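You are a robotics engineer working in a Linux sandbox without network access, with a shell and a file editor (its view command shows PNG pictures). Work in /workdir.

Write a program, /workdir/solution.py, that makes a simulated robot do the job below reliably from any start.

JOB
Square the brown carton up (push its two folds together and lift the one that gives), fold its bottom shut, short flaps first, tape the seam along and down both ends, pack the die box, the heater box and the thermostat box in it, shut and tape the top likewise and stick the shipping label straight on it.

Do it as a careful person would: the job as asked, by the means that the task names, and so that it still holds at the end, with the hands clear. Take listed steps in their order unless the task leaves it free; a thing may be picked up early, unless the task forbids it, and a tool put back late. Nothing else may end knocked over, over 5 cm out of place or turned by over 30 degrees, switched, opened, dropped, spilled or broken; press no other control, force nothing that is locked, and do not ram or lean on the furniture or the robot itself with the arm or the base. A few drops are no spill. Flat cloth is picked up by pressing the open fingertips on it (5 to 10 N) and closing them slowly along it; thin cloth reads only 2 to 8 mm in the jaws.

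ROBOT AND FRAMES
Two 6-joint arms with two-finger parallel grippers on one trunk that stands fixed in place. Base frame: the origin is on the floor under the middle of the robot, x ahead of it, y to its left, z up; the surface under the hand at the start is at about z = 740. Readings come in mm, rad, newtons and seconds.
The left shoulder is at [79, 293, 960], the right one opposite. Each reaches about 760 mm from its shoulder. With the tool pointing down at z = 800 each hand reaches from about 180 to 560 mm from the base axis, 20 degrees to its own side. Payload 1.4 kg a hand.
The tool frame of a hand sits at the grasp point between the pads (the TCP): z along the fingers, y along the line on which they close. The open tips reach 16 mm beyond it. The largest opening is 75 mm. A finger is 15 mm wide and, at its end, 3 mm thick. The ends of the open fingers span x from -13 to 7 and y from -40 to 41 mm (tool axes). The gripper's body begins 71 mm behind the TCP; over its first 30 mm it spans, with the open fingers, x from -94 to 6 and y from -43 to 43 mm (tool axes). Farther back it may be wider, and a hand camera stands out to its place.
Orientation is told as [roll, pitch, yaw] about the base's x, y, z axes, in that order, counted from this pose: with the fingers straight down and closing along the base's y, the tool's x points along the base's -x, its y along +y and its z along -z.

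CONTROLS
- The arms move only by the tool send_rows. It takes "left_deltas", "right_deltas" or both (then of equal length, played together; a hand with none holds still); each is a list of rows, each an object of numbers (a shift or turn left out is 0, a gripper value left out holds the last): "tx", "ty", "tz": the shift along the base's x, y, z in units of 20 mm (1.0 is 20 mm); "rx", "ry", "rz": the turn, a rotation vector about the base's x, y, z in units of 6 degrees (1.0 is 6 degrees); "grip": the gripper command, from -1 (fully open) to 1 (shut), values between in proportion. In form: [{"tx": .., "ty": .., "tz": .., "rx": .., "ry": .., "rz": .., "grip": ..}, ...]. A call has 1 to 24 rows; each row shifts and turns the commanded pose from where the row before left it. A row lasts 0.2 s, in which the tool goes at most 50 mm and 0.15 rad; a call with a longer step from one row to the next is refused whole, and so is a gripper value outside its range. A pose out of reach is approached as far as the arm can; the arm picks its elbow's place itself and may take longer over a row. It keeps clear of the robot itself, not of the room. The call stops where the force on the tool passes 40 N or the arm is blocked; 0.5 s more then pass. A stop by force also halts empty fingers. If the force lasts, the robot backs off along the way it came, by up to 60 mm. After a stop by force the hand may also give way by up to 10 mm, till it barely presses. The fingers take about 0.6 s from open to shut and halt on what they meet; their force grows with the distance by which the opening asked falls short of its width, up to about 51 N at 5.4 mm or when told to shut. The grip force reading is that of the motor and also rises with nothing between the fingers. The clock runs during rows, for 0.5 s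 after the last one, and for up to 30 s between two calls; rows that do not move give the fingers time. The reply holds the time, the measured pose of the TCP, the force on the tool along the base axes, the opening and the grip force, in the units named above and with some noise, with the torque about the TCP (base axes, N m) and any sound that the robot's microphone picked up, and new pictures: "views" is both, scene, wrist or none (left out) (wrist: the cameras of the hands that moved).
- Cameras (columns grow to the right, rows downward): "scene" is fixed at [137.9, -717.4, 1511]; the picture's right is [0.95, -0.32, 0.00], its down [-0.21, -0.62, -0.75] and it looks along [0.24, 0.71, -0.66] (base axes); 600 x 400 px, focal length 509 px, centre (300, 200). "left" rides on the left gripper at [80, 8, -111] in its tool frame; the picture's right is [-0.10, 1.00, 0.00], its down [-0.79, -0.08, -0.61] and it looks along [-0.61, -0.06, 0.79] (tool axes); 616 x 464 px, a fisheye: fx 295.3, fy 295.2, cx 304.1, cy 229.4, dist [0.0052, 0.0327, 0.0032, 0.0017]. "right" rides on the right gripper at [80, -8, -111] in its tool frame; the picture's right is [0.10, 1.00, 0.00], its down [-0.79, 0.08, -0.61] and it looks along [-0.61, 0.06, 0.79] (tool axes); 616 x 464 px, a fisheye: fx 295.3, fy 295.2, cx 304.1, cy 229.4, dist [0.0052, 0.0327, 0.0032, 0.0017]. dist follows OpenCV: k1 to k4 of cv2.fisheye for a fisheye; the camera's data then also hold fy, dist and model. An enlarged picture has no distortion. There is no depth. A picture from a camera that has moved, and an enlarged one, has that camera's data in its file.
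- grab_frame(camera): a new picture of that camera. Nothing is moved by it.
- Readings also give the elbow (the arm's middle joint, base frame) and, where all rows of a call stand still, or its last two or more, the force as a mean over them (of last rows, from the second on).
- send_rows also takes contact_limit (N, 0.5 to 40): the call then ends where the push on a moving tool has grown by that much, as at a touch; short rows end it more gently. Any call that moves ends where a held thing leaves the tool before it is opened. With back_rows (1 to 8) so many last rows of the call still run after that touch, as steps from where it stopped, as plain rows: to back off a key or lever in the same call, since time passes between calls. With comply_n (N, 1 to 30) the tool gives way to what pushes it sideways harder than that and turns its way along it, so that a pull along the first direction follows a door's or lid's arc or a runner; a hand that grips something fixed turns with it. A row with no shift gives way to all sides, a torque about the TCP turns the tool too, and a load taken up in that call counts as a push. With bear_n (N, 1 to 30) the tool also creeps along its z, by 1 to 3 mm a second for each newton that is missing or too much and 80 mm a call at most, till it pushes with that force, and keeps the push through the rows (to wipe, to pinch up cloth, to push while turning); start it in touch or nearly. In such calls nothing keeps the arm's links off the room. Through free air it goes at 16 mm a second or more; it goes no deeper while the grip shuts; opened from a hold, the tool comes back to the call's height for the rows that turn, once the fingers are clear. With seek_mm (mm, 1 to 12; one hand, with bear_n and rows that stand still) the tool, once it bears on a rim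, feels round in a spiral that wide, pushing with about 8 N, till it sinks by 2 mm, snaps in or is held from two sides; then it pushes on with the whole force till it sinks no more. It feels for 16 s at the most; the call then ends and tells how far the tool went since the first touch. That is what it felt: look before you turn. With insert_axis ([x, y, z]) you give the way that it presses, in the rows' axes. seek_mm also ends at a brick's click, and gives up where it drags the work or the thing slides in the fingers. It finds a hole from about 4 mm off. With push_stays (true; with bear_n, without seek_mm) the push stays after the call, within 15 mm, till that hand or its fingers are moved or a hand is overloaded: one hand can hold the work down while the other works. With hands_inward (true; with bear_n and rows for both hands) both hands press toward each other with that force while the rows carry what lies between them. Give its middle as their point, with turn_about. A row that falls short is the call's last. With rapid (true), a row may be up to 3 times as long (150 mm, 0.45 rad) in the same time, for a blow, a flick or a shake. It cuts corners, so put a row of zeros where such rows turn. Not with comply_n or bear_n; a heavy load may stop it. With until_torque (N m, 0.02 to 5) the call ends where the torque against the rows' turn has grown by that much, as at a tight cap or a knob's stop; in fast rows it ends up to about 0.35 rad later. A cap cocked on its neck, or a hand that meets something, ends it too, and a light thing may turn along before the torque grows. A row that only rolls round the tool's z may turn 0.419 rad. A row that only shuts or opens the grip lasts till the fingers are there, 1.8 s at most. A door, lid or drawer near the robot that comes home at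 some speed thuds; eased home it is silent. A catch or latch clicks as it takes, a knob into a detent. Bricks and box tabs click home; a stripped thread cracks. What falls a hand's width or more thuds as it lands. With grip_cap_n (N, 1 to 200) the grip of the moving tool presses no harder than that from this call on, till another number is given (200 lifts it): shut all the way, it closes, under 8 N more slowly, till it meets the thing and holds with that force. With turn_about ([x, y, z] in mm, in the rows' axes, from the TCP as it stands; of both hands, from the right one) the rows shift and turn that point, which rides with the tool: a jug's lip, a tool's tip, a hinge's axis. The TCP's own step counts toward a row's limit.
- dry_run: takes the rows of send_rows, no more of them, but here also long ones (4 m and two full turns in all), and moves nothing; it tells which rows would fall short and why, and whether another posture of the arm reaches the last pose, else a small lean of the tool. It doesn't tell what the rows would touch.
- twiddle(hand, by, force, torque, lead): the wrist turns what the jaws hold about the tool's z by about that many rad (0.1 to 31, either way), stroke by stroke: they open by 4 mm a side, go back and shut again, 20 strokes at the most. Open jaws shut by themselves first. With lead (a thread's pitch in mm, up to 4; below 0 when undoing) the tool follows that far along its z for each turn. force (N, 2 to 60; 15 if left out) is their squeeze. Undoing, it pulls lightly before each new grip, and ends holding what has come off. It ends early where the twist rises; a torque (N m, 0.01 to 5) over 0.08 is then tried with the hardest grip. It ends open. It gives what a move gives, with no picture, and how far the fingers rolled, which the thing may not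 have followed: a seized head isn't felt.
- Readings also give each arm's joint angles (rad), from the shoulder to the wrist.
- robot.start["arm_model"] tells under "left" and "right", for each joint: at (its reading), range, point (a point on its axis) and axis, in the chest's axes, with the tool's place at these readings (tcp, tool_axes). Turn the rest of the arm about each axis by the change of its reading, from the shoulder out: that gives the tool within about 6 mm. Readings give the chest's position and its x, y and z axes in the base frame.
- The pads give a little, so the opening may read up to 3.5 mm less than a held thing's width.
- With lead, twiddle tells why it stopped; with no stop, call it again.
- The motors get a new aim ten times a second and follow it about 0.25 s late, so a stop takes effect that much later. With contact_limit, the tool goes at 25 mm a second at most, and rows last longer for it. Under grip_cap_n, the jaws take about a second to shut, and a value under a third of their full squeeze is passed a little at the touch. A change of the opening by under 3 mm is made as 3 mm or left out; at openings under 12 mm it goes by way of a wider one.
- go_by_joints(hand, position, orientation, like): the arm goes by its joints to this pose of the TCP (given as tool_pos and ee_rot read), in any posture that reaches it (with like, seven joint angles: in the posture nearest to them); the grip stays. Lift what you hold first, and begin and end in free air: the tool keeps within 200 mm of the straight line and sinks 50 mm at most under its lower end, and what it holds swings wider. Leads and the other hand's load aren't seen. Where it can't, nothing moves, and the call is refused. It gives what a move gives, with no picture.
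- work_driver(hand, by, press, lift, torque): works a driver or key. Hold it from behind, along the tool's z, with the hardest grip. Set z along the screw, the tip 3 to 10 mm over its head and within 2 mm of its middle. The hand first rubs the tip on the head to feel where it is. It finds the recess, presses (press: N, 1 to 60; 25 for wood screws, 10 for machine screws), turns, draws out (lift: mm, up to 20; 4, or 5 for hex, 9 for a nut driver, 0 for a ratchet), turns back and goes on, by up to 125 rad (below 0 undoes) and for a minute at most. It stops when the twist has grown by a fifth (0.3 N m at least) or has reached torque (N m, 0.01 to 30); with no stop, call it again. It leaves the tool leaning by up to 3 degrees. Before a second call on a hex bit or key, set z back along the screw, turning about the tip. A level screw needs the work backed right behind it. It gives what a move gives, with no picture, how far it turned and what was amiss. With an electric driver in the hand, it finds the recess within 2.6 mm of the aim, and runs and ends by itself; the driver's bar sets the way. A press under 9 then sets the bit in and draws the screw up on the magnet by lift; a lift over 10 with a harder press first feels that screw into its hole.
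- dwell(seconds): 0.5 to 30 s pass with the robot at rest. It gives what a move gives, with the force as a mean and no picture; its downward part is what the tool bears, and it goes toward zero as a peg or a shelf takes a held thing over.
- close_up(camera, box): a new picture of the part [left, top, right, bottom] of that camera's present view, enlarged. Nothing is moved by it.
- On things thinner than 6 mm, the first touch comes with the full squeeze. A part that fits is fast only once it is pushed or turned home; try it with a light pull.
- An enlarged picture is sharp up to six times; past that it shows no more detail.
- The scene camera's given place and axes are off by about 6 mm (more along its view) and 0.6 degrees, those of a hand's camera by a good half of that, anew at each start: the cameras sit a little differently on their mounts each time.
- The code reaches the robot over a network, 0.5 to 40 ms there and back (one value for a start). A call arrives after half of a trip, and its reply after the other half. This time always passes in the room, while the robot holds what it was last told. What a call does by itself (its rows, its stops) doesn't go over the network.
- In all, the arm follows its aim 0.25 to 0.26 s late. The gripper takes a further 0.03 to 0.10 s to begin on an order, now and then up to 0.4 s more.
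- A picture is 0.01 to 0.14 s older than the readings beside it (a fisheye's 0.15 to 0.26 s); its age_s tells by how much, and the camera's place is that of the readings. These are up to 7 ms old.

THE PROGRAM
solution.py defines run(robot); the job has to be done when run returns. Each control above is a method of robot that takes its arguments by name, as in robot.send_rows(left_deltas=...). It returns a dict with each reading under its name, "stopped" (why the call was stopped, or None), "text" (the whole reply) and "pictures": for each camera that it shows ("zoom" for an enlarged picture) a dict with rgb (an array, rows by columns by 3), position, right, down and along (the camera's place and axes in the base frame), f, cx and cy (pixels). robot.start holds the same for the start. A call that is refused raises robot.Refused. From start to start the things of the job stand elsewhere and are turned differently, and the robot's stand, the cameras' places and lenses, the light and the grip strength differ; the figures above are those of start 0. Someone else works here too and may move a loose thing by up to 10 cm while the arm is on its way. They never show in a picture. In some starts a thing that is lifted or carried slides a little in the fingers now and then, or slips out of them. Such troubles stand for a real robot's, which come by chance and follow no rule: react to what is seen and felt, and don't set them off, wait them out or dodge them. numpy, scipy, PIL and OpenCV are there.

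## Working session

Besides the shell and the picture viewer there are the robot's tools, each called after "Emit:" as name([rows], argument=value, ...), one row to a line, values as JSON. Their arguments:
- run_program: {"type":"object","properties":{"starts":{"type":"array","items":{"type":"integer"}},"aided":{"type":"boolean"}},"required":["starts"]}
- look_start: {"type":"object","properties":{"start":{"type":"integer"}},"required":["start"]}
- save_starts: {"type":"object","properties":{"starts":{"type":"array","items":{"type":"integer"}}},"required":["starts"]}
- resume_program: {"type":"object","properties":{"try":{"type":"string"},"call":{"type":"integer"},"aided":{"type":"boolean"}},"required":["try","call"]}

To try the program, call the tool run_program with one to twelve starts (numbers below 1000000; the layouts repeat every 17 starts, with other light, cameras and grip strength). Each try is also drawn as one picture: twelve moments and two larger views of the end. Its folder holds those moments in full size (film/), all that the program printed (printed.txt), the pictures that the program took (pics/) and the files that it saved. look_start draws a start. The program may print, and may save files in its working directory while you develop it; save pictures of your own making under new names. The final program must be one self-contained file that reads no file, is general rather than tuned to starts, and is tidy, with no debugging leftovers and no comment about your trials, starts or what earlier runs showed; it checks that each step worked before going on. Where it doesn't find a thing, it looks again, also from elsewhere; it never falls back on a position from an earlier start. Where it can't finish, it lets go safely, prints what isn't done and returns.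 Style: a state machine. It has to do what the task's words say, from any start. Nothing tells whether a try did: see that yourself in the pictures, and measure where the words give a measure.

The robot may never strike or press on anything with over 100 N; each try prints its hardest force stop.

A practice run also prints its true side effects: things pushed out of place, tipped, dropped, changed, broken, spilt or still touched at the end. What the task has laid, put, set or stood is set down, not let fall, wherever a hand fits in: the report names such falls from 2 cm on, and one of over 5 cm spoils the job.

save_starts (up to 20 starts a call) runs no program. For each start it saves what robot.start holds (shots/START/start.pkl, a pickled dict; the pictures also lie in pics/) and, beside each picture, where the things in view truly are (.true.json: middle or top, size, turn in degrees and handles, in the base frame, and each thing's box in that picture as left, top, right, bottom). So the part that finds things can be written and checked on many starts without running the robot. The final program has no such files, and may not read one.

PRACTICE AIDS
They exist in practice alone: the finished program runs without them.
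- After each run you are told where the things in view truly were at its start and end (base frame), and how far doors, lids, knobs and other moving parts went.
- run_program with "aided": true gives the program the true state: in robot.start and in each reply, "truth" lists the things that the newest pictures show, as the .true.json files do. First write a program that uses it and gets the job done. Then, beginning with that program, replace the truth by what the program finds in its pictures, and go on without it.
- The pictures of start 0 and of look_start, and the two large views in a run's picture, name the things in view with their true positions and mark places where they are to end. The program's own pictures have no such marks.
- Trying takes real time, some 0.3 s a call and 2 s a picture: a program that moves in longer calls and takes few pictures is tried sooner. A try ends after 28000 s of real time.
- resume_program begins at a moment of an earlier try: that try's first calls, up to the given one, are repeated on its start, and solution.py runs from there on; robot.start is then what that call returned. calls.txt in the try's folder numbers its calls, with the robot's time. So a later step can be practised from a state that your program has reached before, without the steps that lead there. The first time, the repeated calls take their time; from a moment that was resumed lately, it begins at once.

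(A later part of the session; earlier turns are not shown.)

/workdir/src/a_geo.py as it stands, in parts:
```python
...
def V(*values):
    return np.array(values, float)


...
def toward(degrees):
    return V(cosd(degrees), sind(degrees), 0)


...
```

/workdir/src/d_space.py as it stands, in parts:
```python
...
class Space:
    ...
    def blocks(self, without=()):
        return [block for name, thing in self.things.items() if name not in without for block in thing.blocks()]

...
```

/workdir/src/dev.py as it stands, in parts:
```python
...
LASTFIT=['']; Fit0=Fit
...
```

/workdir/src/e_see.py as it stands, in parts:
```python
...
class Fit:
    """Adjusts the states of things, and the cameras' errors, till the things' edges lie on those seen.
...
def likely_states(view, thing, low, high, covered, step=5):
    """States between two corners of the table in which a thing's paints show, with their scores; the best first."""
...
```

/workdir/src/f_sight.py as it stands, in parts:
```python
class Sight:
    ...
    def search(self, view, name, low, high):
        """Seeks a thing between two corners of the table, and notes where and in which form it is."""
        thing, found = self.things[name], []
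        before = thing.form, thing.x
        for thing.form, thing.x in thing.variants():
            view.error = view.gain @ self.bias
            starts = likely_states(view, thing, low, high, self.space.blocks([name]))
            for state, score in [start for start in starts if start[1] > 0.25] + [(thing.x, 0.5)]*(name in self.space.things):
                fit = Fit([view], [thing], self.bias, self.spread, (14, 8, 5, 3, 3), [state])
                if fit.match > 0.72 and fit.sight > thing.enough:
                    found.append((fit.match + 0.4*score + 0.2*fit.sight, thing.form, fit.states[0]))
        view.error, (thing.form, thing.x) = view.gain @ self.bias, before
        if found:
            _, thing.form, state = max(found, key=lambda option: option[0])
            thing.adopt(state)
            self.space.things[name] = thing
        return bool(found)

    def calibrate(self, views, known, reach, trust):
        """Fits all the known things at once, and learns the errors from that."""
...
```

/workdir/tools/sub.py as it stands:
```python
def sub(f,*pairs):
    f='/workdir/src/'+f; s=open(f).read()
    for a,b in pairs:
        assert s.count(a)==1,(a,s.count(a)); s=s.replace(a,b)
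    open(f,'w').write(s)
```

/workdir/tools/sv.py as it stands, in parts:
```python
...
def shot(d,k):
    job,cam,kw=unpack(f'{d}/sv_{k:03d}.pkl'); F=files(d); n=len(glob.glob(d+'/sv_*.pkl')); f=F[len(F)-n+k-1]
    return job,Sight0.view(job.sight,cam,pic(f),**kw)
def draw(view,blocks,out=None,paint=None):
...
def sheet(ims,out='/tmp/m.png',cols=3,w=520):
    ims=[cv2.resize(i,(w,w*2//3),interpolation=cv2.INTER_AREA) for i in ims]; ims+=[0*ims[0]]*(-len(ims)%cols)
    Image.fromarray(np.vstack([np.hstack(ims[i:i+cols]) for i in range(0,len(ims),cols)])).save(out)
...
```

Emit:
run_program(starts=[44,45,46,47,48,49,50,52,53,54,55,56], aided=true)

```text
start 44: the program ran to its end; ended at 1444 s after 770 calls; force stops 0; side effects: none; picture: runs/115_start44/film.png
truly, at the start (base frame, mm): brown carton middle [368.0, -74.0, 742.0], turned -63.0 degrees; die box middle [282.0, 146.0, 760.0], turned -143.0 degrees; brown carton inside top [328.0, -94.0, 813.0], turned -63.0 degrees; heater box middle [409.0, 325.0, 758.0], turned 6.0 degrees; thermostat box middle [402.0, 158.0, 759.0], turned -73.0 degrees; shipping label middle [513.0, 164.0, 815.0], turned -62.0 degrees; brown carton left bottom flap middle [281.0, -85.0, 748.0], turned to 0.0 degrees (shut 90.0, open 0.0); brown carton left wall middle [354.0, -47.0, 748.0], turned to 2.0 degrees (shut 90.0, open 0.0); brown carton front bottom flap middle [291.0, -114.0, 742.0], turned to 0.0 degrees (shut 90.0, open 0.0); brown carton left top flap middle [427.0, -9.0, 748.0], turned to 0.0 degrees (shut 90.0, open 0.0); brown carton front top flap middle [444.0, -34.0, 742.0], turned to 0.0 degrees (shut 90.0, open 0.0); brown carton back bottom flap middle [356.0, -238.0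, 751.0], turned to 0.0 degrees (shut 90.0, open 0.0); brown carton back wall middle [432.0, -198.0, 751.0], turned to 178.0 degrees (shut 90.0, open 0.0); brown carton back top flap middle [509.0, -158.0, 751.0], turned to 0.0 degrees (shut 90.0, open 0.0); label feeder middle [536.0, 176.0, 777.0], turned -62.0 degrees; red tape gun middle [476.0, -448.0, 769.0], turned 2.0 degrees
truly, at the end (base frame, mm): brown carton middle [454.0, -86.0, 792.0], turned -66.0 degrees; shipping label middle [366.0, -131.0, 845.0], turned -156.0 degrees; red tape gun middle [485.0, -450.0, 769.0], turned 2.0 degrees; brown carton right wall middle [431.0, -210.0, 792.0], turned to 89.0 degrees (shut 90.0, open 0.0); brown carton right top flap middle [416.0, -177.0, 839.0], turned to 90.0 degrees (shut 90.0, open 0.0); brown carton back wall middle [324.0, -148.0, 792.0], turned to 91.0 degrees (shut 90.0, open 0.0); brown carton back top flap middle [356.0, -133.0, 843.0], turned to 90.3 degrees (shut 90.0, open 0.0); brown carton back bottom flap middle [356.0, -133.0, 742.0], turned to 90.0 degrees (shut 90.0, open 0.0); brown carton front top flap middle [421.0, -101.0, 843.0], turned to 90.2 degrees (shut 90.0, open 0.0); label feeder middle [536.0, 176.0, 777.0], turned -61.0 degrees; brown carton left top flap middle [362.0, -56.0, 839.0], turned to 90.0 degrees (shut 90.0, open 0.0); brown carton left wall middle [347.0, -24.0, 792.0], turned to 89.0 degrees (shut 90.0, open 0.0); brown carton left bottom flap middle [362.0, -56.0, 745.0], turned to 89.7 degrees (shut 90.0, open 0.0)
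truly, parts that move: brown carton left bottom flap turns from 90 (shut) to 0 (open) degrees: 0 at the start, 0 to 141.6 on the way, 89.7 at the end; brown carton left wall turns from 90 (shut) to 0 (open) degrees: 2 at the start, 2 to 135 on the way, 89 at the end; brown carton front bottom flap turns from 90 (shut) to 0 (open) degrees: 0 at the start, -0.1 to 90.4 on the way, 90 at the end; brown carton left top flap turns from 90 (shut) to 0 (open) degrees: 0 at the start, 0 to 138.3 on the way, 90 at the end; brown carton front top flap turns from 90 (shut) to 0 (open) degrees: 0 at the start, -1.4 to 90.4 on the way, 90.2 at the end; brown carton back bottom flap turns from 90 (shut) to 0 (open) degrees: 0 at the start, -0.6 to 90.3 on the way, 90 at the end; brown carton back wall turns from 90 (shut) to 0 (open) degrees: 178 at the start, 45 to 178 on the way, 91 at the end; brown carton back top flap turns from 90 (shut) to 0 (open) degrees: 0 at the start, 0 to 90.4 on the way, 90.3 at the end
The job is done.
calls 770 t 1444

start 45: the program ran to its end; ended at 1822 s after 965 calls; force stops 0; side effects: none; picture: runs/115_start45/film.png
truly, at the start (base frame, mm): die box middle [212.0, 156.0, 760.0], turned -121.0 degrees; brown carton inside top [430.0, -81.0, 813.0], turned 179.0 degrees; heater box middle [341.0, 222.0, 758.0], turned -165.0 degrees; thermostat box middle [443.0, 64.0, 759.0], turned -47.0 degrees; shipping label middle [460.0, 195.0, 815.0], turned -90.0 degrees; brown carton back wall middle [289.0, -122.0, 751.0], turned to 178.0 degrees (shut 90.0, open 0.0); brown carton back top flap middle [287.0, -208.0, 751.0], turned to 0.0 degrees (shut 90.0, open 0.0); label feeder middle [486.0, 195.0, 777.0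], turned -90.0 degrees; brown carton back bottom flap middle [291.0, -36.0, 751.0], turned to 0.0 degrees (shut 90.0, open 0.0); brown carton front top flap middle [427.0, -212.0, 742.0], turned to 0.0 degrees (shut 90.0, open 0.0); brown carton left wall middle [459.0, -126.0, 748.0], turned to 2.0 degrees (shut 90.0, open 0.0); brown carton front bottom flap middle [431.0, -39.0, 742.0], turned to 0.0 degrees (shut 90.0, open 0.0); brown carton left top flap middle [457.0, -209.0, 748.0], turned to 0.0 degrees (shut 90.0, open 0.0); brown carton left bottom flap middle [461.0, -44.0, 748.0], turned to 0.0 degrees (shut 90.0, open 0.0); red tape gun middle [364.0, -466.0, 769.0], turned 10.0 degrees; leaflet middle [729.0, -170.0, 873.0], turned -90.0 degrees
truly, at the end (base frame, mm): brown carton middle [448.0, -88.0, 792.0], turned -67.0 degrees; shipping label middle [361.0, -136.0, 845.0], turned -158.0 degrees; red tape gun middle [370.0, -468.0, 769.0], turned 10.0 degrees; label feeder middle [486.0, 195.0, 777.0], turned -90.0 degrees; brown carton right wall middle [423.0, -211.0, 792.0], turned to 88.8 degrees (shut 90.0, open 0.0); brown carton right top flap middle [409.0, -179.0, 839.0], turned to 89.8 degrees (shut 90.0, open 0.0); brown carton left top flap middle [357.0, -57.0, 839.0], turned to 89.8 degrees (shut 90.0, open 0.0); brown carton back wall middle [318.0, -148.0, 792.0], turned to 91.2 degrees (shut 90.0, open 0.0); brown carton left wall middle [342.0, -24.0, 792.0], turned to 88.8 degrees (shut 90.0, open 0.0); brown carton back top flap middle [350.0, -133.0, 843.0], turned to 90.0 degrees (shut 90.0, open 0.0); brown carton front top flap middle [416.0, -102.0, 843.0], turned to 90.1 degrees (shut 90.0, open 0.0); brown carton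 back bottom flap middle [350.0, -133.0, 742.0], turned to 90.0 degrees (shut 90.0, open 0.0)
truly, parts that move: brown carton back wall turns from 90 (shut) to 0 (open) degrees: 178 at the start, 45 to 178 on the way, 91.2 at the end; brown carton back top flap turns from 90 (shut) to 0 (open) degrees: 0 at the start, 0 to 90.4 on the way, 90 at the end; brown carton back bottom flap turns from 90 (shut) to 0 (open) degrees: 0 at the start, -1.2 to 90.4 on the way, 90 at the end; brown carton front top flap turns from 90 (shut) to 0 (open) degrees: 0 at the start, -1.2 to 90.4 on the way, 90.1 at the end; brown carton left wall turns from 90 (shut) to 0 (open) degrees: 2 at the start, 2 to 135 on the way, 88.8 at the end; brown carton front bottom flap turns from 90 (shut) to 0 (open) degrees: 0 at the start, -0.2 to 90.4 on the way, 90 at the end; brown carton left top flap turns from 90 (shut) to 0 (open) degrees: 0 at the start, 0 to 138.5 on the way, 89.8 at the end; brown carton left bottom flap turns from 90 (shut) to 0 (open) degrees: 0 at the start, 0 to 142 on the way, 89.7 at the end
survey: can't find the die box
square up: the carton doesn't open
The job is done.
calls 965 t 1822

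start 46: the program ran to its end; ended at 1573 s after 801 calls; force stops 0; side effects: none; picture: runs/115_start46/film.png
truly, at the start (base frame, mm): brown carton middle [390.0, -30.0, 742.0], turned -90.0 degrees; die box middle [497.0, 123.0, 760.0], turned -1.0 degrees; brown carton inside top [345.0, -30.0, 813.0], turned -90.0 degrees; heater box middle [336.0, 335.0, 758.0], turned 151.0 degrees; thermostat box middle [305.0, 233.0, 759.0], turned 179.0 degrees; shipping label middle [510.0, 245.0, 815.0], turned -90.0 degrees; brown carton left bottom flap middle [308.0, 0.0, 748.0], turned to 0.0 degrees (shut 90.0, open 0.0); brown carton front bottom flap middle [304.0, -30.0, 742.0], turned to 0.0 degrees (shut 90.0, open 0.0); brown carton left wall middle [390.0, 0.0, 748.0], turned to 2.0 degrees (shut 90.0, open 0.0); brown carton back bottom flap middle [304.0, -170.0, 751.0], turned to 0.0 degrees (shut 90.0, open 0.0); brown carton back wall middle [390.0, -170.0, 751.0], turned to 178.0 degrees (shut 90.0, open 0.0); brown carton left top flap middle [472.0, 0.0, 748.0], turned to 0.0 degrees (shut 90.0, open 0.0); brown carton front top flap middle [476.0, -30.0, 742.0], turned to 0.0 degrees (shut 90.0, open 0.0); label feeder middle [536.0, 245.0, 777.0], turned -90.0 degrees; brown carton back top flap middle [476.0, -170.0, 751.0], turned to 0.0 degrees (shut 90.0, open 0.0)
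truly, at the end (base frame, mm): brown carton middle [359.0, -173.0, 792.0], turned 133.0 degrees; die box middle [417.0, -69.0, 767.0], turned -49.0 degrees; heater box middle [372.0, -106.0, 765.0], turned 132.0 degrees; thermostat box middle [459.0, -165.0, 766.0], turned -48.0 degrees; shipping label middle [510.0, 245.0, 815.0], turned -90.0 degrees; red tape gun middle [430.0, -501.0, 769.0], turned 40.0 degrees; brown carton left wall middle [480.0, -197.0, 792.0], turned to 88.9 degrees (shut 90.0, open 0.0); brown carton left top flap middle [455.0, -172.0, 841.0], turned to 87.7 degrees (shut 90.0, open 0.0); brown carton left bottom flap middle [455.0, -172.0, 745.0], turned to 89.7 degrees (shut 90.0, open 0.0); brown carton front top flap middle [380.0, -153.0, 864.0], turned to 53.0 degrees (shut 90.0, open 0.0); brown carton front bottom flap middle [385.0, -148.0, 742.0], turned to 90.0 degrees (shut 90.0, open 0.0)
truly, parts that move: brown carton left bottom flap turns from 90 (shut) to 0 (open) degrees: 0 at the start, 0 to 141 on the way, 89.7 at the end; brown carton front bottom flap turns from 90 (shut) to 0 (open) degrees: 0 at the start, 0 to 90.3 on the way, 90 at the end; brown carton left wall turns from 90 (shut) to 0 (open) degrees: 2 at the start, 2 to 135 on the way, 88.9 at the end; brown carton back bottom flap turns from 90 (shut) to 0 (open) degrees: 0 at the start, -0.1 to 90.3 on the way, 90 at the end; brown carton back wall turns from 90 (shut) to 0 (open) degrees: 178 at the start, 45 to 178 on the way, 91.1 at the end; brown carton left top flap turns from 90 (shut) to 0 (open) degrees: 0 at the start, 0 to 138.6 on the way, 87.7 at the end; brown carton front top flap turns from 90 (shut) to 0 (open) degrees: 0 at the start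, -6.9 to 90.4 on the way, 53 at the end; brown carton back top flap turns from 90 (shut) to 0 (open) degrees: 0 at the start, 0 to 90.4 on the way, 50.3 at the end
fold long flap: the flap doesn't go down
tape end: the right hand was stopped: stopped in row 23 (right hand): the held thing left the tool; the commanded pose is now the measured one
check tape: the tape isn't on the seam
tape end: the right hand was stopped: stopped in row 8 (right hand): the held thing left the tool; the commanded pose is now the measured one
check tape: the tape isn't on the seam
tape end: the right hand was stopped: stopped in row 9 (right hand): the held thing left the tool; the commanded pose is now the measured one
check tape: the tape isn't on the seam
Not done: tape the top, stick the label on straight, put the tape gun back
calls 801 t 1573

start 47: the program ran to its end; ended at 1515 s after 819 calls; force stops 0; side effects: none; picture: runs/115_start47/film.png
truly, at the start (base frame, mm): brown carton middle [409.0, -108.0, 742.0], turned -75.0 degrees; die box middle [382.0, 92.0, 760.0], turned -169.0 degrees; brown carton inside top [366.0, -120.0, 813.0], turned -75.0 degrees; heater box middle [477.0, 218.0, 758.0], turned 117.0 degrees; thermostat box middle [521.0, 88.0, 759.0], turned -83.0 degrees; shipping label middle [693.0, 125.0, 815.0], turned -100.0 degrees; brown carton left bottom flap middle [322.0, -100.0, 748.0], turned to 0.0 degrees (shut 90.0, open 0.0); brown carton front bottom flap middle [326.0, -130.0, 742.0], turned to 0.0 degrees (shut 90.0, open 0.0); brown carton back bottom flap middle [362.0, -265.0, 751.0], turned to 0.0 degrees (shut 90.0, open 0.0); brown carton left wall middle [402.0, -79.0, 748.0], turned to 2.0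 degrees (shut 90.0, open 0.0); brown carton back wall middle [445.0, -243.0, 751.0], turned to 178.0 degrees (shut 90.0, open 0.0); brown carton left top flap middle [481.0, -58.0, 748.0], turned to 0.0 degrees (shut 90.0, open 0.0); brown carton front top flap middle [493.0, -86.0, 742.0], turned to 0.0 degrees (shut 90.0, open 0.0); brown carton back top flap middle [529.0, -221.0, 751.0], turned to 0.0 degrees (shut 90.0, open 0.0); label feeder middle [719.0, 121.0, 777.0], turned -100.0 degrees
truly, at the end (base frame, mm): brown carton middle [493.0, -123.0, 792.0], turned -91.0 degrees; shipping label middle [395.0, -131.0, 845.0], turned 179.0 degrees; red tape gun middle [541.0, -479.0, 769.0], turned 17.0 degrees; brown carton right wall middle [419.0, -225.0, 792.0], turned to 89.0 degrees (shut 90.0, open 0.0); brown carton right top flap middle [419.0, -189.0, 839.0], turned to 89.8 degrees (shut 90.0, open 0.0); brown carton front top flap middle [457.0, -122.0, 843.0], turned to 90.2 degrees (shut 90.0, open 0.0); brown carton back top flap middle [385.0, -123.0, 843.0], turned to 89.8 degrees (shut 90.0, open 0.0); brown carton front bottom flap middle [457.0, -122.0, 742.0], turned to 90.0 degrees (shut 90.0, open 0.0); brown carton back bottom flap middle [385.0, -123.0, 742.0], turned to 90.0 degrees (shut 90.0, open 0.0); brown carton back wall middle [349.0, -123.0, 792.0], turned to 91.0 degrees (shut 90.0, open 0.0)
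truly, parts that move: brown carton left bottom flap turns from 90 (shut) to 0 (open) degrees: 0 at the start, 0 to 140.9 on the way, 89.7 at the end; brown carton front bottom flap turns from 90 (shut) to 0 (open) degrees: 0 at the start, 0 to 90.4 on the way, 90 at the end; brown carton back bottom flap turns from 90 (shut) to 0 (open) degrees: 0 at the start, 0 to 90.3 on the way, 90 at the end; brown carton left wall turns from 90 (shut) to 0 (open) degrees: 2 at the start, 2 to 135 on the way, 89 at the end; brown carton back wall turns from 90 (shut) to 0 (open) degrees: 178 at the start, 45 to 178 on the way, 91 at the end; brown carton left top flap turns from 90 (shut) to 0 (open) degrees: 0 at the start, 0 to 138.5 on the way, 89.8 at the end; brown carton front top flap turns from 90 (shut) to 0 (open) degrees: 0 at the start, -1.3 to 90.4 on the way, 90.2 at the end; brown carton back top flap turns from 90 (shut) to 0 (open) degrees: 0 at the start, -0.2 to 90.3 on the way, 89.8 at the end
The job is done.
calls 819 t 1515

start 48: the simulator could not run this start; take another

start 49: the program ran to its end; ended at 1534 s after 834 calls; force stops 0; side effects: none; picture: runs/115_start49/film.png
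truly, at the start (base frame, mm): brown carton middle [337.0, -79.0, 742.0], turned -123.0 degrees; die box middle [240.0, 128.0, 760.0], turned -69.0 degrees; brown carton inside top [300.0, -55.0, 813.0], turned -123.0 degrees; heater box middle [309.0, 338.0, 758.0], turned 105.0 degrees; thermostat box middle [362.0, 154.0, 759.0], turned 119.0 degrees; shipping label middle [481.0, 168.0, 815.0], turned -89.0 degrees; brown carton left bottom flap middle [284.0, -9.0, 748.0], turned to 0.0 degrees (shut 90.0, open 0.0); brown carton front bottom flap middle [265.0, -32.0, 742.0], turned to 0.0 degrees (shut 90.0, open 0.0); brown carton left wall middle [353.0, -54.0, 748.0], turned to 2.0 degrees (shut 90.0, open 0.0); brown carton back bottom flap middle [188.0, -149.0, 751.0], turned to 0.0 degrees (shut 90.0, open 0.0); brown carton back wall middle [261.0, -196.0, 751.0], turned to 178.0 degrees (shut 90.0, open 0.0); brown carton left top flap middle [422.0, -99.0, 748.0], turned to 0.0 degrees (shut 90.0, open 0.0); brown carton front top flap middle [409.0, -126.0, 742.0], turned to 0.0 degrees (shut 90.0, open 0.0); label feeder middle [507.0, 168.0, 777.0], turned -89.0 degrees; brown carton back top flap middle [333.0, -243.0, 751.0], turned to 0.0 degrees (shut 90.0, open 0.0); red tape gun middle [367.0, -413.0, 769.0], turned 15.0 degrees
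truly, at the end (base frame, mm): brown carton middle [452.0, -92.0, 792.0], turned -66.0 degrees; die box middle [367.0, -177.0, 767.0], turned -68.0 degrees; shipping label middle [361.0, -135.0, 845.0], turned -156.0 degrees; red tape gun middle [374.0, -416.0, 769.0], turned 15.0 degrees; brown carton right wall middle [429.0, -216.0, 792.0], turned to 89.0 degrees (shut 90.0, open 0.0); brown carton right top flap middle [414.0, -183.0, 839.0], turned to 89.9 degrees (shut 90.0, open 0.0); brown carton back top flap middle [355.0, -139.0, 843.0], turned to 90.2 degrees (shut 90.0, open 0.0); brown carton back wall middle [322.0, -153.0, 792.0], turned to 91.0 degrees (shut 90.0, open 0.0); brown carton front top flap middle [420.0, -107.0, 843.0], turned to 90.2 degrees (shut 90.0, open 0.0); label feeder middle [507.0, 168.0, 777.0], turned -89.0 degrees; brown carton left top flap middle [360.0, -62.0, 839.0], turned to 89.9 degrees (shut 90.0, open 0.0); brown carton left wall middle [345.0, -30.0, 792.0], turned to 89.0 degrees (shut 90.0, open 0.0)
truly, parts that move: brown carton left bottom flap turns from 90 (shut) to 0 (open) degrees: 0 at the start, 0 to 141.5 on the way, 89.7 at the end; brown carton front bottom flap turns from 90 (shut) to 0 (open) degrees: 0 at the start, 0 to 90.4 on the way, 90 at the end; brown carton left wall turns from 90 (shut) to 0 (open) degrees: 2 at the start, 2 to 135 on the way, 89 at the end; brown carton back bottom flap turns from 90 (shut) to 0 (open) degrees: 0 at the start, -0.1 to 90.3 on the way, 90 at the end; brown carton back wall turns from 90 (shut) to 0 (open) degrees: 178 at the start, 45 to 178 on the way, 91 at the end; brown carton left top flap turns from 90 (shut) to 0 (open) degrees: 0 at the start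, 0 to 138.6 on the way, 89.9 at the end; brown carton front top flap turns from 90 (shut) to 0 (open) degrees: 0 at the start, -1.3 to 90.4 on the way, 90.2 at the end; brown carton back top flap turns from 90 (shut) to 0 (open) degrees: 0 at the start, 0 to 90.3 on the way, 90.2 at the end
square up: no free way for the right arm
The job is done.
calls 834 t 1534

start 50: the simulator could not run this start; take another

start 52: the simulator could not run this start; take another

start 53: the simulator could not run this start; take another

start 54: the simulator could not run this start; take another

start 55: the program ran to its end; ended at 1459 s after 775 calls; force stops 0; side effects: none; picture: runs/115_start55/film.png
truly, at the start (base frame, mm): brown carton middle [420.0, -60.0, 742.0], turned -78.0 degrees; die box middle [342.0, 129.0, 760.0], turned -169.0 degrees; brown carton inside top [377.0, -69.0, 813.0], turned -78.0 degrees; heater box middle [417.0, 368.0, 758.0], turned -17.0 degrees; thermostat box middle [333.0, 237.0, 759.0], turned 17.0 degrees; shipping label middle [516.0, 141.0, 815.0], turned -75.0 degrees; brown carton left bottom flap middle [334.0, -48.0, 748.0], turned to 0.0 degrees (shut 90.0, open 0.0); brown carton front bottom flap middle [336.0, -78.0, 742.0], turned to 0.0 degrees (shut 90.0, open 0.0); brown carton left wall middle [414.0, -31.0, 748.0], turned to 2.0 degrees (shut 90.0, open 0.0); brown carton back bottom flap middle [364.0, -215.0, 751.0], turned to 0.0 degrees (shut 90.0, open 0.0); label feeder middle [541.0, 148.0, 777.0], turned -75.0 degrees; brown carton left top flap middle [495.0, -14.0, 748.0], turned to 0.0 degrees (shut 90.0, open 0.0); brown carton back wall middle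 [449.0, -197.0, 751.0], turned to 178.0 degrees (shut 90.0, open 0.0); brown carton front top flap middle [505.0, -43.0, 742.0], turned to 0.0 degrees (shut 90.0, open 0.0); brown carton back top flap middle [533.0, -180.0, 751.0], turned to 0.0 degrees (shut 90.0, open 0.0); red tape gun middle [432.0, -400.0, 769.0], turned 32.0 degrees
truly, at the end (base frame, mm): brown carton middle [454.0, -76.0, 792.0], turned -51.0 degrees; shipping label middle [382.0, -139.0, 845.0], turned -141.0 degrees; red tape gun middle [438.0, -398.0, 769.0], turned 32.0 degrees; brown carton right wall middle [462.0, -201.0, 792.0], turned to 88.9 degrees (shut 90.0, open 0.0); brown carton right top flap middle [440.0, -174.0, 839.0], turned to 90.0 degrees (shut 90.0, open 0.0); label feeder middle [541.0, 148.0, 777.0], turned -75.0 degrees; brown carton back wall middle [343.0, -168.0, 792.0], turned to 91.1 degrees (shut 90.0, open 0.0); brown carton back top flap middle [371.0, -145.0, 843.0], turned to 90.3 degrees (shut 90.0, open 0.0); brown carton left top flap middle [358.0, -70.0, 839.0], turned to 90.0 degrees (shut 90.0, open 0.0); brown carton back bottom flap middle [371.0, -145.0, 742.0], turned to 90.0 degrees (shut 90.0, open 0.0); brown carton front top flap middle [426.0, -98.0, 843.0], turned to 90.2 degrees (shut 90.0, open 0.0); brown carton left wall middle [335.0, -42.0, 792.0], turned to 88.9 degrees (shut 90.0, open 0.0); brown carton left bottom flap middle [358.0, -70.0, 745.0], turned to 89.7 degrees (shut 90.0, open 0.0)
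truly, parts that move: brown carton left bottom flap turns from 90 (shut) to 0 (open) degrees: 0 at the start, 0 to 140.4 on the way, 89.7 at the end; brown carton front bottom flap turns from 90 (shut) to 0 (open) degrees: 0 at the start, 0 to 90.4 on the way, 90 at the end; brown carton left wall turns from 90 (shut) to 0 (open) degrees: 2 at the start, 2 to 135 on the way, 88.9 at the end; brown carton back bottom flap turns from 90 (shut) to 0 (open) degrees: 0 at the start, -0.2 to 90.4 on the way, 90 at the end; brown carton left top flap turns from 90 (shut) to 0 (open) degrees: 0 at the start, -0.6 to 138.3 on the way, 90 at the end; brown carton back wall turns from 90 (shut) to 0 (open) degrees: 178 at the start, 45 to 178 on the way, 91.1 at the end; brown carton front top flap turns from 90 (shut) to 0 (open) degrees: 0 at the start, -1.4 to 90.4 on the way, 90.2 at the end; brown carton back top flap turns from 90 (shut) to 0 (open) degrees: 0 at the start, -0.5 to 90.4 on the way, 90.3 at the end
The job is done.
calls 775 t 1459

start 56: the simulator could not run this start; take another
```

```bash
cd /workdir; ls -d runs/115*; for s in 48 50 52 53 54 56; do [ -d runs/115_start$s ] && (ls runs/115_start$s | wc -l; tail -1 runs/115_start$s/log.txt | cut -c1-120); done; df -h /workdir | tail -1; free -g | head -2; du -sh runs; grep -n -E "TEXT|grasp:1523|take:1537|RECHECK tape|HOLD tape|tape_end:2126" runs/115_start46/log.txt | cut -c1-175 | tail -42
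```

```text
runs/115_start44
runs/115_start45
runs/115_start46
runs/115_start47
runs/115_start48
runs/115_start49
runs/115_start50
runs/115_start52
runs/115_start53
runs/115_start54
runs/115_start55
runs/115_start56
14
[14] pic#9 right C[406,-80,742]y-128t0
16
   LOCATE tape gun x=[ 321. -564.   24.] err=?
8
[5] pic#3 right C[481,-162,742]y-108t0
8
[5] pic#3 right C[430,-14,742]y-98t0
16
   LOCATE tape gun x=[ 440. -448.   -2.] err=[-0.1  2.7  0.4]
16
   LOCATE tape gun x=[ 408. -548.   16.] err=?
/dev/vda        252G  8.2G   73G  11% /
               total        used        free      shared  buff/cache   available
Mem:               3           0           3           0           0           3
6.7G	runs
491:[399] TEXT ['heard: rip']
494:[401] TEXT ['heard: rip']
497:[403] TEXT ['heard: rip']
499:[404] TEXT ['heard: rip']
501:[405] TEXT ['heard: rip']
503:[406] TEXT ['heard: rip']
505:[407] TEXT ['heard: snap']
553:   RECHECK tape gun x=[ 435. -502.   40.] err=[-2.4 -6.2  0. ] m1.00 s0.56 n126
557:[448] t930 grasp:1523<take:1536<tape_end:2113 | r [ 408 -554 755] e[ 1.5 -2.9 3.3] r1 F[-2 -1 5] g22
558:[449] t932 take:1537<tape_end:2113 | r [ 396 -556 782] e[ -2.8 1.5 -11 ] r2 F[ 1 -1 -6] g22
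559:[450] t934 tape_end:2126 | l [359 -91 986] e[-5 3.4 -3.2] r1 F[ 0 0 -1] g0
560:[452] t941 tape_end:2126 | r [ 506 -202 1163] e[-7.7 0.8 -2.5] r2 F[ 1 0 -6] g22
561:[453] t942 tape_end:2126 | l [364 -93 991] e[0.3 1.4 1.9] r1 F[-1 1 -2] g70
566:   HOLD tape gun [ 2.9 -0.3  2.8][ 0.   1.  -0.1] m0.70 s0.62 n21 true y-42.0 t90 | [2.9 0.4 9.8] y-43 t89 | [4.3 0.3 6.5] y-47 t88
579:[469] TEXT ['heard: rip']
581:[470] TEXT ['heard: rip']
585:[473] TEXT ['heard: rip']
587:[474] TEXT ['heard: rip']
589:[475] TEXT ['heard: rip']
592:[477] TEXT ['heard: rip']
594:[478] TEXT ['heard: rip']
596:[479] TEXT ['heard: rip']
598:[480] TEXT ['heard: rip']
600:[481] TEXT ['heard: snap']
689:[549] t1097 grasp:1523<take:1536<move_box:1923<ready_box | l [494 121 767] e[ 6.8 -2.3 4.6] r1 F[-3 0 3] g51
690:[550] t1098 take:1537<move_box:1923<ready_box:2211 | l [481 125 796] e[-4.6 1.1 -9 ] r2 F[ 0 -1 -5] g51
738:[587] t1158 grasp:1523<take:1536<pack:2225 | l [368 126 762] e[ 1.4 -1.4 -1.3] r0 F[-0 1 4] g51
739:[588] t1159 take:1537<pack:2225 | l [371 129 800] e[ 1.8 -1.5 -3.2] r0 F[ 0 1 -4] g51
774:[617] t1213 grasp:1523<take:1536<pack:2225 | l [323 345 757] e[ 5.1 1.5 -2.2] r1 F[ 0 -1 4] g45
775:[618] t1214 take:1537<pack:2225 | l [331 341 799] e[6.3 1.7 1.2] r1 F[-0 0 -4] g45
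811:[647] t1262 grasp:1523<take:1536<pack:2225 | l [299 234 761] e[ 2.4 -0.3 -0.7] r0 F[1 0 5] g45
812:[648] t1264 take:1537<pack:2225 | l [304 233 804] e[ 1.6 -0.6 3.1] r0 F[-1 0 -2] g45
957:   RECHECK tape gun x=[ 430. -503.   39.] err=[-1.8 -5.6 -0.3] m0.96 s0.56 n121
961:[773] t1509 grasp:1523<take:1536<tape_end:2113 | r [ 401 -553 754] e[ 0.9 -2.6 2.9] r1 F[-1 -3 4] g22
962:[774] t1510 take:1537<tape_end:2113 | r [ 389 -557 782] e[ -4 -0.2 -11 ] r2 F[ 0 -2 -5] g22
963:[775] t1512 tape_end:2126 | l [369 -84 913] e[-4.5 2 -6.9] r1 F[ 2 -2 0] g0
964:[776] TEXT ['stopped in row 9 (right hand): the held thing left the tool; the commanded pose is now the measured one']
965:[776] t1516 tape_end:2126 | r [ 475 -509 884] e[0 0 0] r0 F[ 0 -1 0] g0
966:TROUBLE the right hand was stopped: stopped in row 9 (right hand): the held thing left the tool; the commanded pose is now the measured one ['tape_end:2126', 'approach:736
975:   RECHECK tape gun x=[ 473. -505.   61.] err=[-0.7 -5.5 -0.2] m0.94 s0.80 n101
980:[787] t1544 grasp:1523<take:1536<move_gun:1807<bring_gun | r [ 463 -568 750] e[ 2.7 -1.2 0.9] r1 F[-2 -0 5] g22
981:[788] t1546 take:1537<move_gun:1807<bring_gun:1825<ready | r [ 454 -567 776] e[ -5.4 1.5 -15.3] r2 F[ 0 -1 -6] g22
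```

```bash
cd /workdir && grep -n -E "pic#|TROUBLE|===" runs/115_start45/log.txt | sed -n 1,34p | cut -c1-40 | tr '\n' ';'; cat > /tmp/d.py <<'E'
exec(open('/workdir/tools/sv.py').read())
ims=[]; d='runs/115_start45'
for k in (1,8,10,11,12,19):
    job,view=shot(d,k); S=job.sight; t=S.things['die box']; x=V(212,156,-121)
    st=likely_states(view,t,*S.REGION,S.space.blocks(['die box']))[0]
    fit=Fit([view],[t],S.bias,S.spread,(14,8,5,3,3),[x]); print(k,st,round(fit.match,2),round(fit.sight,2),fit.states)
    im=draw(view,t.blocks(fit.states[0])); ims.append(im)
sheet(ims,w=450)
E
python /tmp/d.py
```

```text
1:=== survey call 0 t0;3:[2] pic#1 scene ;5:[4] pic#2 left ;6:[5] pic#3 right ;8:[7] pic#4 left ;9:[8] pic#5 right ;11:[10] pic#6 left ;12:[11] pic#7 right ;14:[13] pic#8 left ;15:[14] pic#9 right ;17:[16] pic#10 left ;19:[18] pic#11 left ;21:[20] pic#12 left ;23:[22] pic#13 left C[429,-125,742]y179t;25:[24] pic#14 left C[429,-125,742]y179t;27:[26] pic#15 left C[429,-125,742]y179t;29:[28] pic#16 right C[429,-125,742]y179;31:[30] pic#17 right C[429,-125,742]y179;33:[32] pic#18 right C[429,-125,742]y179;34:TROUBLE can't find the die box ['surv;35:=== survey call 32 t122;38:[35] pic#19 scene C[429,-125,742]y179;40:[37] pic#20 left ;41:[38] pic#21 right ;43:[40] pic#22 left ;44:[41] pic#23 right ;46:[43] pic#24 left ;47:[44] pic#25 right ;49:[46] pic#26 left ;50:[47] pic#27 right ;51:=== ready_gun call 47 t179;53:[49] pic#28 scene ;56:[51] pic#29 right ;77:=== ready_gun call 70 t235;1 (array([195., 125.,  54.]), 0.36833056807518005) 1.0 0.5 [array([ 210.4,  154.3, -120.7])]
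8 (array([220., 185.,  66.]), 0.5871836543083191) 1.0 0.85 [array([ 210.5,  159.3, -121.2])]
10 (array([235., 180.,  54.]), 0.4633658528327942) 1.0 0.69 [array([ 214.4,  152.6, -121.8])]
11 (array([215., 155.,  42.]), 0.49384409189224243) 1.0 0.8 [array([ 210. ,  162.4, -121.6])]
12 (array([ 565., -100.,  -54.]), 0.1435089111328125) 0.0 0.0 [array([ 212.,  156., -121.])]
19 (array([225., 160., -90.]), 0.3841066062450409) 1.0 0.5 [array([ 215.8,  155. , -121.1])]
```

View /tmp/m.png

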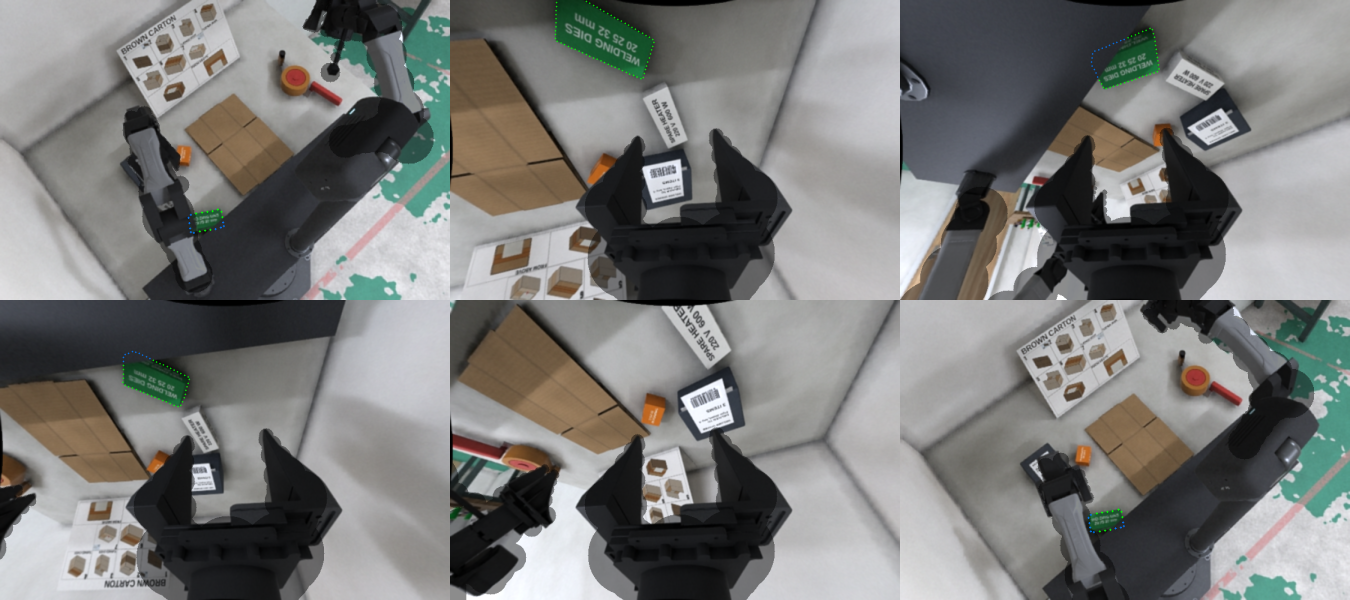

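```bash
cd /workdir && cat > /tmp/d.py <<'E'
exec(open('/workdir/tools/sv.py').read())
d='runs/115_start45'
for k in (8,10,11):
    job,view=shot(d,k); S=job.sight; t=S.things['die box']
    print(k,{n:v.x[:3].round() for n,v in S.space.things.items()})
    print(' cal',S.calibrate([view], (S.bias, 2*S.spread), (35, 25, 15, 8, 5), 8),LASTFIT[0])
    view.error=view.gain@S.bias
    for st,sc in likely_states(view,t,*S.REGION,S.space.blocks(['die box'])):
        o=f' {st} {sc:.2f}'
        for reach in (14,8,5,3,3),(25,14,8,5,3,3):
            fit=Fit([view],[t],S.bias,S.spread,reach,[st]); o+=f' | {LASTFIT[0]} {fit.states[0]}'
        print(o)
E
python /tmp/d.py
```

```text
8 {'carton': array([ 360., -124.,   -2.]), 'thermostat box': array([449.,  64., -47.]), 'tape gun': array([ 366., -468.,    9.]), 'label feeder': array([465., 195., -90.]), 'heater box': array([346., 221.,  15.])}
 cal True m0.97 s0.20 n221
 [225. 185.  66.] 0.60 | m0.70 s0.81 n40 [230.5 183.2  58.7] | m0.70 s0.81 n40 [230.5 183.2  58.7]
 [205. 140.  54.] 0.51 | m0.71 s0.63 n37 [204.6 140.5  58.8] | m0.71 s0.58 n36 [199.1 131.3  59. ]
 [190. 100.  66.] 0.37 | m0.51 s0.39 n20 [183.1 102.9  60. ] | m0.53 s0.37 n20 [182.8 102.6  59.9]
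 [170. 140. -30.] 0.35 | m0.57 s0.27 n16 [173.1 144.  -31.7] | m0.69 s0.36 n25 [176.1 148.9 -31.2]
10 {'carton': array([ 357., -125.,   -1.]), 'thermostat box': array([446.,  63., -47.]), 'tape gun': array([ 365., -468.,    9.]), 'label feeder': array([463., 195., -90.]), 'heater box': array([343., 222.,  14.])}
 cal True m0.89 s0.82 n206
 [235. 185.  54.] 0.49 | m0.49 s0.67 n18 [233.4 191.5  56.9] | m0.49 s0.67 n18 [233.5 191.7  56.9]
 [225. 175. -78.] 0.43 | m0.26 s0.49 n7 [226.5 179.3 -76.5] | m0.26 s0.58 n9 [222.9 190.6 -69.6]
 [230. 150.  54.] 0.42 | m0.50 s0.78 n19 [224.2 150.7  58.6] | m1.00 s0.69 n36 [212.9 157.2  58.3]
 [220. 175.  18.] 0.33 | m0.29 s0.38 n6 [208.7 173.7  13.7] | m0.33 s0.38 n7 [206.7 170.   14.9]
11 {'carton': array([ 360., -126.,   -1.]), 'thermostat box': array([447.,  63., -47.]), 'tape gun': array([ 366., -470.,    9.]), 'label feeder': array([463., 195., -90.]), 'heater box': array([343., 222.,  14.])}
 cal True m0.89 s0.61 n221
 [215. 150.  42.] 0.47 | m0.70 s0.67 n23 [209.5 160.7  56.3] | m1.00 s0.80 n40 [208.6 159.4  58.3]
 [215. 155.  78.] 0.46 | m0.63 s0.81 n24 [215.5 159.2  71.2] | m0.66 s0.81 n25 [215.5 159.1  71.2]
 [225. 190.  54.] 0.44 | m0.72 s0.70 n23 [228.7 193.9  57.8] | m0.72 s0.70 n23 [228.7 193.9  57.8]
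 [225. 190. -90.] 0.38 | m0.38 s0.57 n10 [ 227.5  195.  -104.5] | m0.32 s0.54 n8 [ 226.7  195.  -104. ]
```

```bash
cd /workdir && python - <<'E'
s=open('/tmp/d.py').read()
s=s.replace("for st,sc in likely_states(view,t,*S.REGION,S.space.blocks(['die box'])):","at=likely_states(view,t,*S.REGION,S.space.blocks(['die box']))[0][0][:2]\n    for st,sc in likely_states(view,t,at-150,at+150,S.space.blocks(['die box']))[:2]:").replace("    print(k,{","    0 and print(k,{")
open('/tmp/d.py','w').write(s)
E
python /tmp/d.py
```

```text
 cal True m0.97 s0.20 n221
 [225. 185.  66.] 0.58 | m0.70 s0.81 n40 [230.5 183.2  58.7] | m0.70 s0.81 n40 [230.5 183.2  58.7]
 [210. 145.  54.] 0.46 | m0.71 s0.64 n37 [204.9 140.9  58.8] | m0.69 s0.58 n35 [199.4 131.7  58.9]
 cal True m0.89 s0.82 n206
 [225. 180.  66.] 0.50 | m0.59 s0.58 n19 [228.3 184.   57.7] | m0.51 s0.67 n19 [233.  191.3  57.3]
 [225. 175. -78.] 0.44 | m0.26 s0.49 n7 [226.5 179.3 -76.5] | m0.26 s0.58 n9 [222.9 190.6 -69.6]
 cal True m0.89 s0.61 n221
 [225. 190.  54.] 0.52 | m0.72 s0.70 n23 [228.7 193.9  57.8] | m0.72 s0.70 n23 [228.7 193.9  57.8]
 [210. 155.  54.] 0.49 | m1.00 s0.80 n39 [208.5 159.5  58.4] | m1.00 s0.80 n39 [208.5 159.5  58.4]
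```

```bash
cd /workdir && python - <<'E'
exec(open('tools/sub.py').read())
sub('f_sight.py',
('''        """Seeks a thing between two corners of the table, and notes where and in which form it is."""''',
'''        """Seeks a thing between two corners of the table, and notes where and in which form it is.

        Where only its long sides fit, it is also tried farther along them."""'''),
('''                fit = Fit([view], [thing], self.bias, self.spread, (14, 8, 5, 3, 3), [state])
                if fit.match > 0.72 and fit.sight > thing.enough:
                    found.append((fit.match + 0.4*score + 0.2*fit.sight, thing.form, fit.states[0]))
''','''                for along in 0, 25, -25:
                    start = np.concatenate([state[:3] + along*toward(state[2]), state[3:]])
                    fit = Fit([view], [thing], self.bias, self.spread, (14, 8, 5, 3, 3), [start])
                    if fit.match > 0.72 and fit.sight > thing.enough:
                        found.append((fit.match + 0.4*score + 0.2*fit.sight, thing.form, fit.states[0]))
                    if not (along or 0.45 < fit.match < 0.8):
                        break
'''))
E
cat > /tmp/d.py <<'E'
exec(open('/workdir/tools/sv.py').read())
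d='runs/115_start45'
for k in (1,8,10,11):
    job,view=shot(d,k); S=job.sight; t=S.things['die box']
    if k>1: S.calibrate([view], (S.bias, 2*S.spread), (35, 25, 15, 8, 5), 8)
    print(k,S.search(view,'die box',*S.REGION),t.x)
E
python /tmp/d.py; grep -n -B12 "TROUBLE" runs/115_start45/log.txt | sed -n '/square_up/,$p' | grep -E "lift_fold|touch_folds|square_up|TROUBLE" | cut -c1-175 | tail -9;  grep -B3 TROUBLE runs/115_start49/log.txt | cut -c1-200; sed -n '/def square_up/,/def stand_up/p' src/h_job.py
```

```text
1 False [0. 0. 0.]
8 True [215.7 158.9  58.9]
10 True [212.6 157.6  58.2]
11 True [208.5 160.   58.4]
184-[160] t378 lift_fold:2027<square_up:1960 | l [380 17 744] e[-2.2 0.9 1.4] r1 F[0 3 4] g0 | r [ 396 -321 747] e[-0.2 1.6 -1 ] r0 F[-2 -6 2] g0
185-[161] t379 lift_fold:2027<square_up:1960 | l [380 15 745] e[-1.6 -1 2.6] r1 F[-2 10 4] g0 | r [ 396 -318 747] e[ 0.2 4.7 -0.6] r1 F[ -1 -12 1] g0
186-[162] t381 lift_fold:2031<square_up:1960 | l [380 15 745] e[-1.5 -0.8 2.6] r1 F[-3 12 4] g0 | r [ 396 -318 760] e[ 0.5 3.8 -1.9] r1 F[ 1 -13 -1] g0
187-[163] t382 lift_fold:2031<square_up:1960 | l [380 15 745] e[-1.4 -0.6 2.8] r1 F[-2 10 2] g0 | r [ 397 -316 777] e[ 1.4 2.1 -2.5] r0 F[ 1 -15 -0] g0
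188-[164] t384 lift_fold:2031<square_up:1960 | l [380 16 744] e[-1.7 0.5 2.2] r1 F[-1 7 2] g0 | r [ 398 -314 797] e[ 3.1 -4.3 -4.7] r2 F[ 0 -12 0] g0
189-[165] t385 lift_fold:2032<square_up:1960 | l [380 16 744] e[-1.9 0.6 2.1] r1 F[-1 6 2] g0 | r [ 395 -318 771] e[-0.7 2.5 -0.7] r1 F[ 0 -11 2] g0
190-[166] t387 lift_fold:2032<square_up:1960 | l [380 18 744] e[-2.1 2.4 1.4] r1 F[-2 2 3] g0 | r [ 394 -320 747] e[-1.2 3.6 -1.2] r1 F[-0 -7 0] g0
191-[167] t388 lift_fold:2032<square_up:1960 | l [381 21 743] e[-0.7 5.2 0.5] r2 F[-1 0 2] g0 | r [ 395 -323 745] e[-0.8 -0.3 -2.4] r0 F[0 0 2] g0
192:TROUBLE the carton doesn't open ['square_up:1960', 'lift_fold:2034']
[51] pic#16 scene C[337,-79,742]y-123t0
   LOCATE carton x=[ 299. -137. -123.    2.    0.    0.    0.    0.] err=[-0.4  0.6 -0.1]
[52] t140 clamp:1345<shift_carton:1418<square_up:1954 | l [402 24 812] e[1 3 2.2] r1 F[-4 2 1] g0
TROUBLE no free way for the right arm ['square_up:1954', 'shift_carton:1418', 'clamp:1345', 'approach:736', 'travel:725']
    def square_up(self):
        """Opens the carton, unless it shows to be open."""
        carton = self.carton
        self.sight.locate('carton')
        carton.skews = ()
        if carton.x[3] > 70:
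            return 'stand_up'
        if carton.x[3] < 9:
            carton.x[3], carton.doubt[3] = 2, 0
            clear = self.space.distance(self.squaring_room(carton.x[:3]), ['carton']).min() > 14
            if not clear or (np.abs(carton.x[:3] - self.flat_place) > V(30, 25, 7)).any():
                self.shift_carton(self.flat_place, V(12, 8, 5))
        elif self.space.distance(self.squaring_room(carton.x[:3] + V(*(70 - 70*cosd(carton.x[3]))*carton.axes[:2, 0], 0)), ['carton']).min() < 5:
            return self.push_back()
        u = carton.axes[:, 0]
        anchor, hinge = self.touch_folds(u)
        try:
            self.lift_fold(anchor, hinge, u)
            self.overbend(anchor, hinge, u)
        finally:
            carton.x[:2], carton.skews, carton.doubt[3] = (anchor + 103*u)[:2], (85, 58, 30, 2), 12
            self.lose_sight(carton.place + 30*u, (320, 250, 150))
        return 'square_up'

    def push_back(self):
        """Pushes the half open carton by its left fold to where the left hand has room."""
        carton = self.carton
        u = carton.axes[:, 0]
        start = carton.place - (114 + 70*cosd(carton.x[3]))*u + 2*EZ
        end = start + max(30, (on_table(self.flat_place) - 170*toward(self.flat_place[2]) - start) @ u)*u
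        axes = rz(carton.x[2]) @ self.lean(LEFT, (12, 4, -4), [(start + up*EZ, carton.x[2]) for up in (0, 90)], [(end, carton.x[2])])
        self.space.approach(left=Goal(start + 90*EZ, axes, 0))
        self.sight.recheck('carton', LEFT)
        self.rig.move(left=[Goal(start - 4*EZ, push=TOUCH), Goal(start, push=TOUCH), Goal(end, push=2*u), Goal(end - 15*u + 60*EZ)], speed=60)
        carton.x[:2] += (end - start)[:2]
        carton.skews = (carton.x[3],)
        return 'square_up'

    def slanted(self, h, degrees):
        return squaring_axes(self.carton.x, h, degrees)

    def touch_folds(self, u):
        """Plants the left fingers behind the left fold and sets the right ones to the right fold, at just its height.

        Returns where the left ones are, and the crease about which the right ones then swing."""
        rig, carton = self.rig, self.carton
        half, rise = 100 + 70*cosd(carton.x[3]), 140*(sind(carton.x[3]) - sind(2))

        def tips(height, **how):
            return {LEFT: Goal(carton.place - (half + 12)*u + height*EZ, self.slanted(LEFT, -28), 0, **how),
                    RIGHT: Goal(carton.place + (half + 16)*u + (height + rise)*EZ, self.slanted(RIGHT, 25), 0, **how)}
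        self.space.approach(**tips(70))
        self.sight.recheck('carton', *HANDS)
        rig.move(**tips(22), settle=2)
        rig.move(**tips(-7, push=TOUCH), speed=60)
        expect(rig.lag(LEFT)[2] < 16, "the left hand doesn't get down to the table", 'take_stock')
        level = rig.where(RIGHT)[2] + 0.32*rig.force(RIGHT)[2] + self.fold_height if carton.flat else TABLE + rise
        foot, aim = rig.where(LEFT)*FLAT, level
        rig.move(left=Goal(rig.where(LEFT), push=-7*EZ))
        for _ in range(4):
            rig.move(right=Goal(foot + (2*half + 26)*u + aim*EZ), speed=40, settle=0.8)
            rig.move(right=Goal(foot + (2*half - 12)*u + aim*EZ, push=TOUCH), speed=25)
            anchor, start = rig.where(LEFT), rig.where(RIGHT)
            if abs(level - start[2]) < 1.2 or not carton.flat:
                break
            aim += 0.8*(level - start[2])
        return anchor, start - 140*(cosd(carton.x[3])*u + sind(carton.x[3])*EZ)

    def lift_fold(self, anchor, hinge, u):
        """Pushes the folds together and lifts the right one, till the walls are past square."""
        rig, skew = self.rig, self.carton.x[3]

        def push(angle, force):
            at = hinge + 140*(cosd(angle)*u + sind(angle)*EZ)
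            line = unit(at - anchor)
            return (Goal(R=self.slanted(LEFT, -max(28, angle - 60)), push=max(0, force - 4)*line - 7*EZ),
                    Goal(at, self.slanted(RIGHT, 25 + 0.3*min(angle, 40)), push=-force*line))

        def go(*steps):
            for left, right in (push(*step) for step in steps if step[0] >= skew):
                rig.move(left=left, right=right, speed=60)
            return norm(rig.where(RIGHT) - rig.where(LEFT))
        if self.carton.flat:
            for force in (8, 16):
                span = go((skew, force))
                if span < 325:
                    self.fold_height -= 1.8
                    raise Trouble('the fingers slip over the fold')
            if span - go((8, 16), (15, 16), (25, 12)) < 2.5:
                go((12, 12), (skew, 8), (skew, 0))
                self.fold_height += 1.3
                raise Trouble("the carton doesn't open")
        go((25, 5), (40, 4), (55, 2), (70, 2), (85, 2), (100, 2))
        expect(norm(rig.lag(RIGHT)) < 25, "the fold doesn't rise")

    def overbend(self, anchor, hinge, u):
        """Hooks the right fingers over the raised fold and holds the walls well past square, so that they stay up."""
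        rig, corner = self.rig, hinge + 140*(cosd(100)*u + sind(100)*EZ) + 3*(EZ - u)

        def over(at, slant, beyond=20):
            return Goal(at + rot(cross(EZ, u), slant - 17) @ (2*u - beyond*EZ), self.slanted(RIGHT, slant) @ rot(EY, 0.6*slant - 12), push=TOUCH)

        def swing(radius, *angles):
            rig.move(right=[over(corner - 144*EZ + radius*(cosd(a)*u + sind(a)*EZ), -25) for a in angles], speed=60)
        rig.move(right=[over(corner, 20, 8), over(corner - 3*u, 0, 14), over(corner - 12*u - 6*EZ, -25)], speed=40)
        rig.move(left=[Goal(anchor + 12*(EZ - u), push=TOUCH), Goal(anchor + 110*EZ - 90*u, self.slanted(LEFT, -30)),
                       Goal(anchor + 150*EZ - 185*u, self.slanted(LEFT, 0))], speed=100)
        swing(140, 105, 120, 132, 141)
        rig.call('dwell', seconds=20)
        swing(144, 135, 120, 105, 90, 75)
        rig.move(right=Goal(corner + 70*u + 41*EZ))

    def stand_up(self):
```

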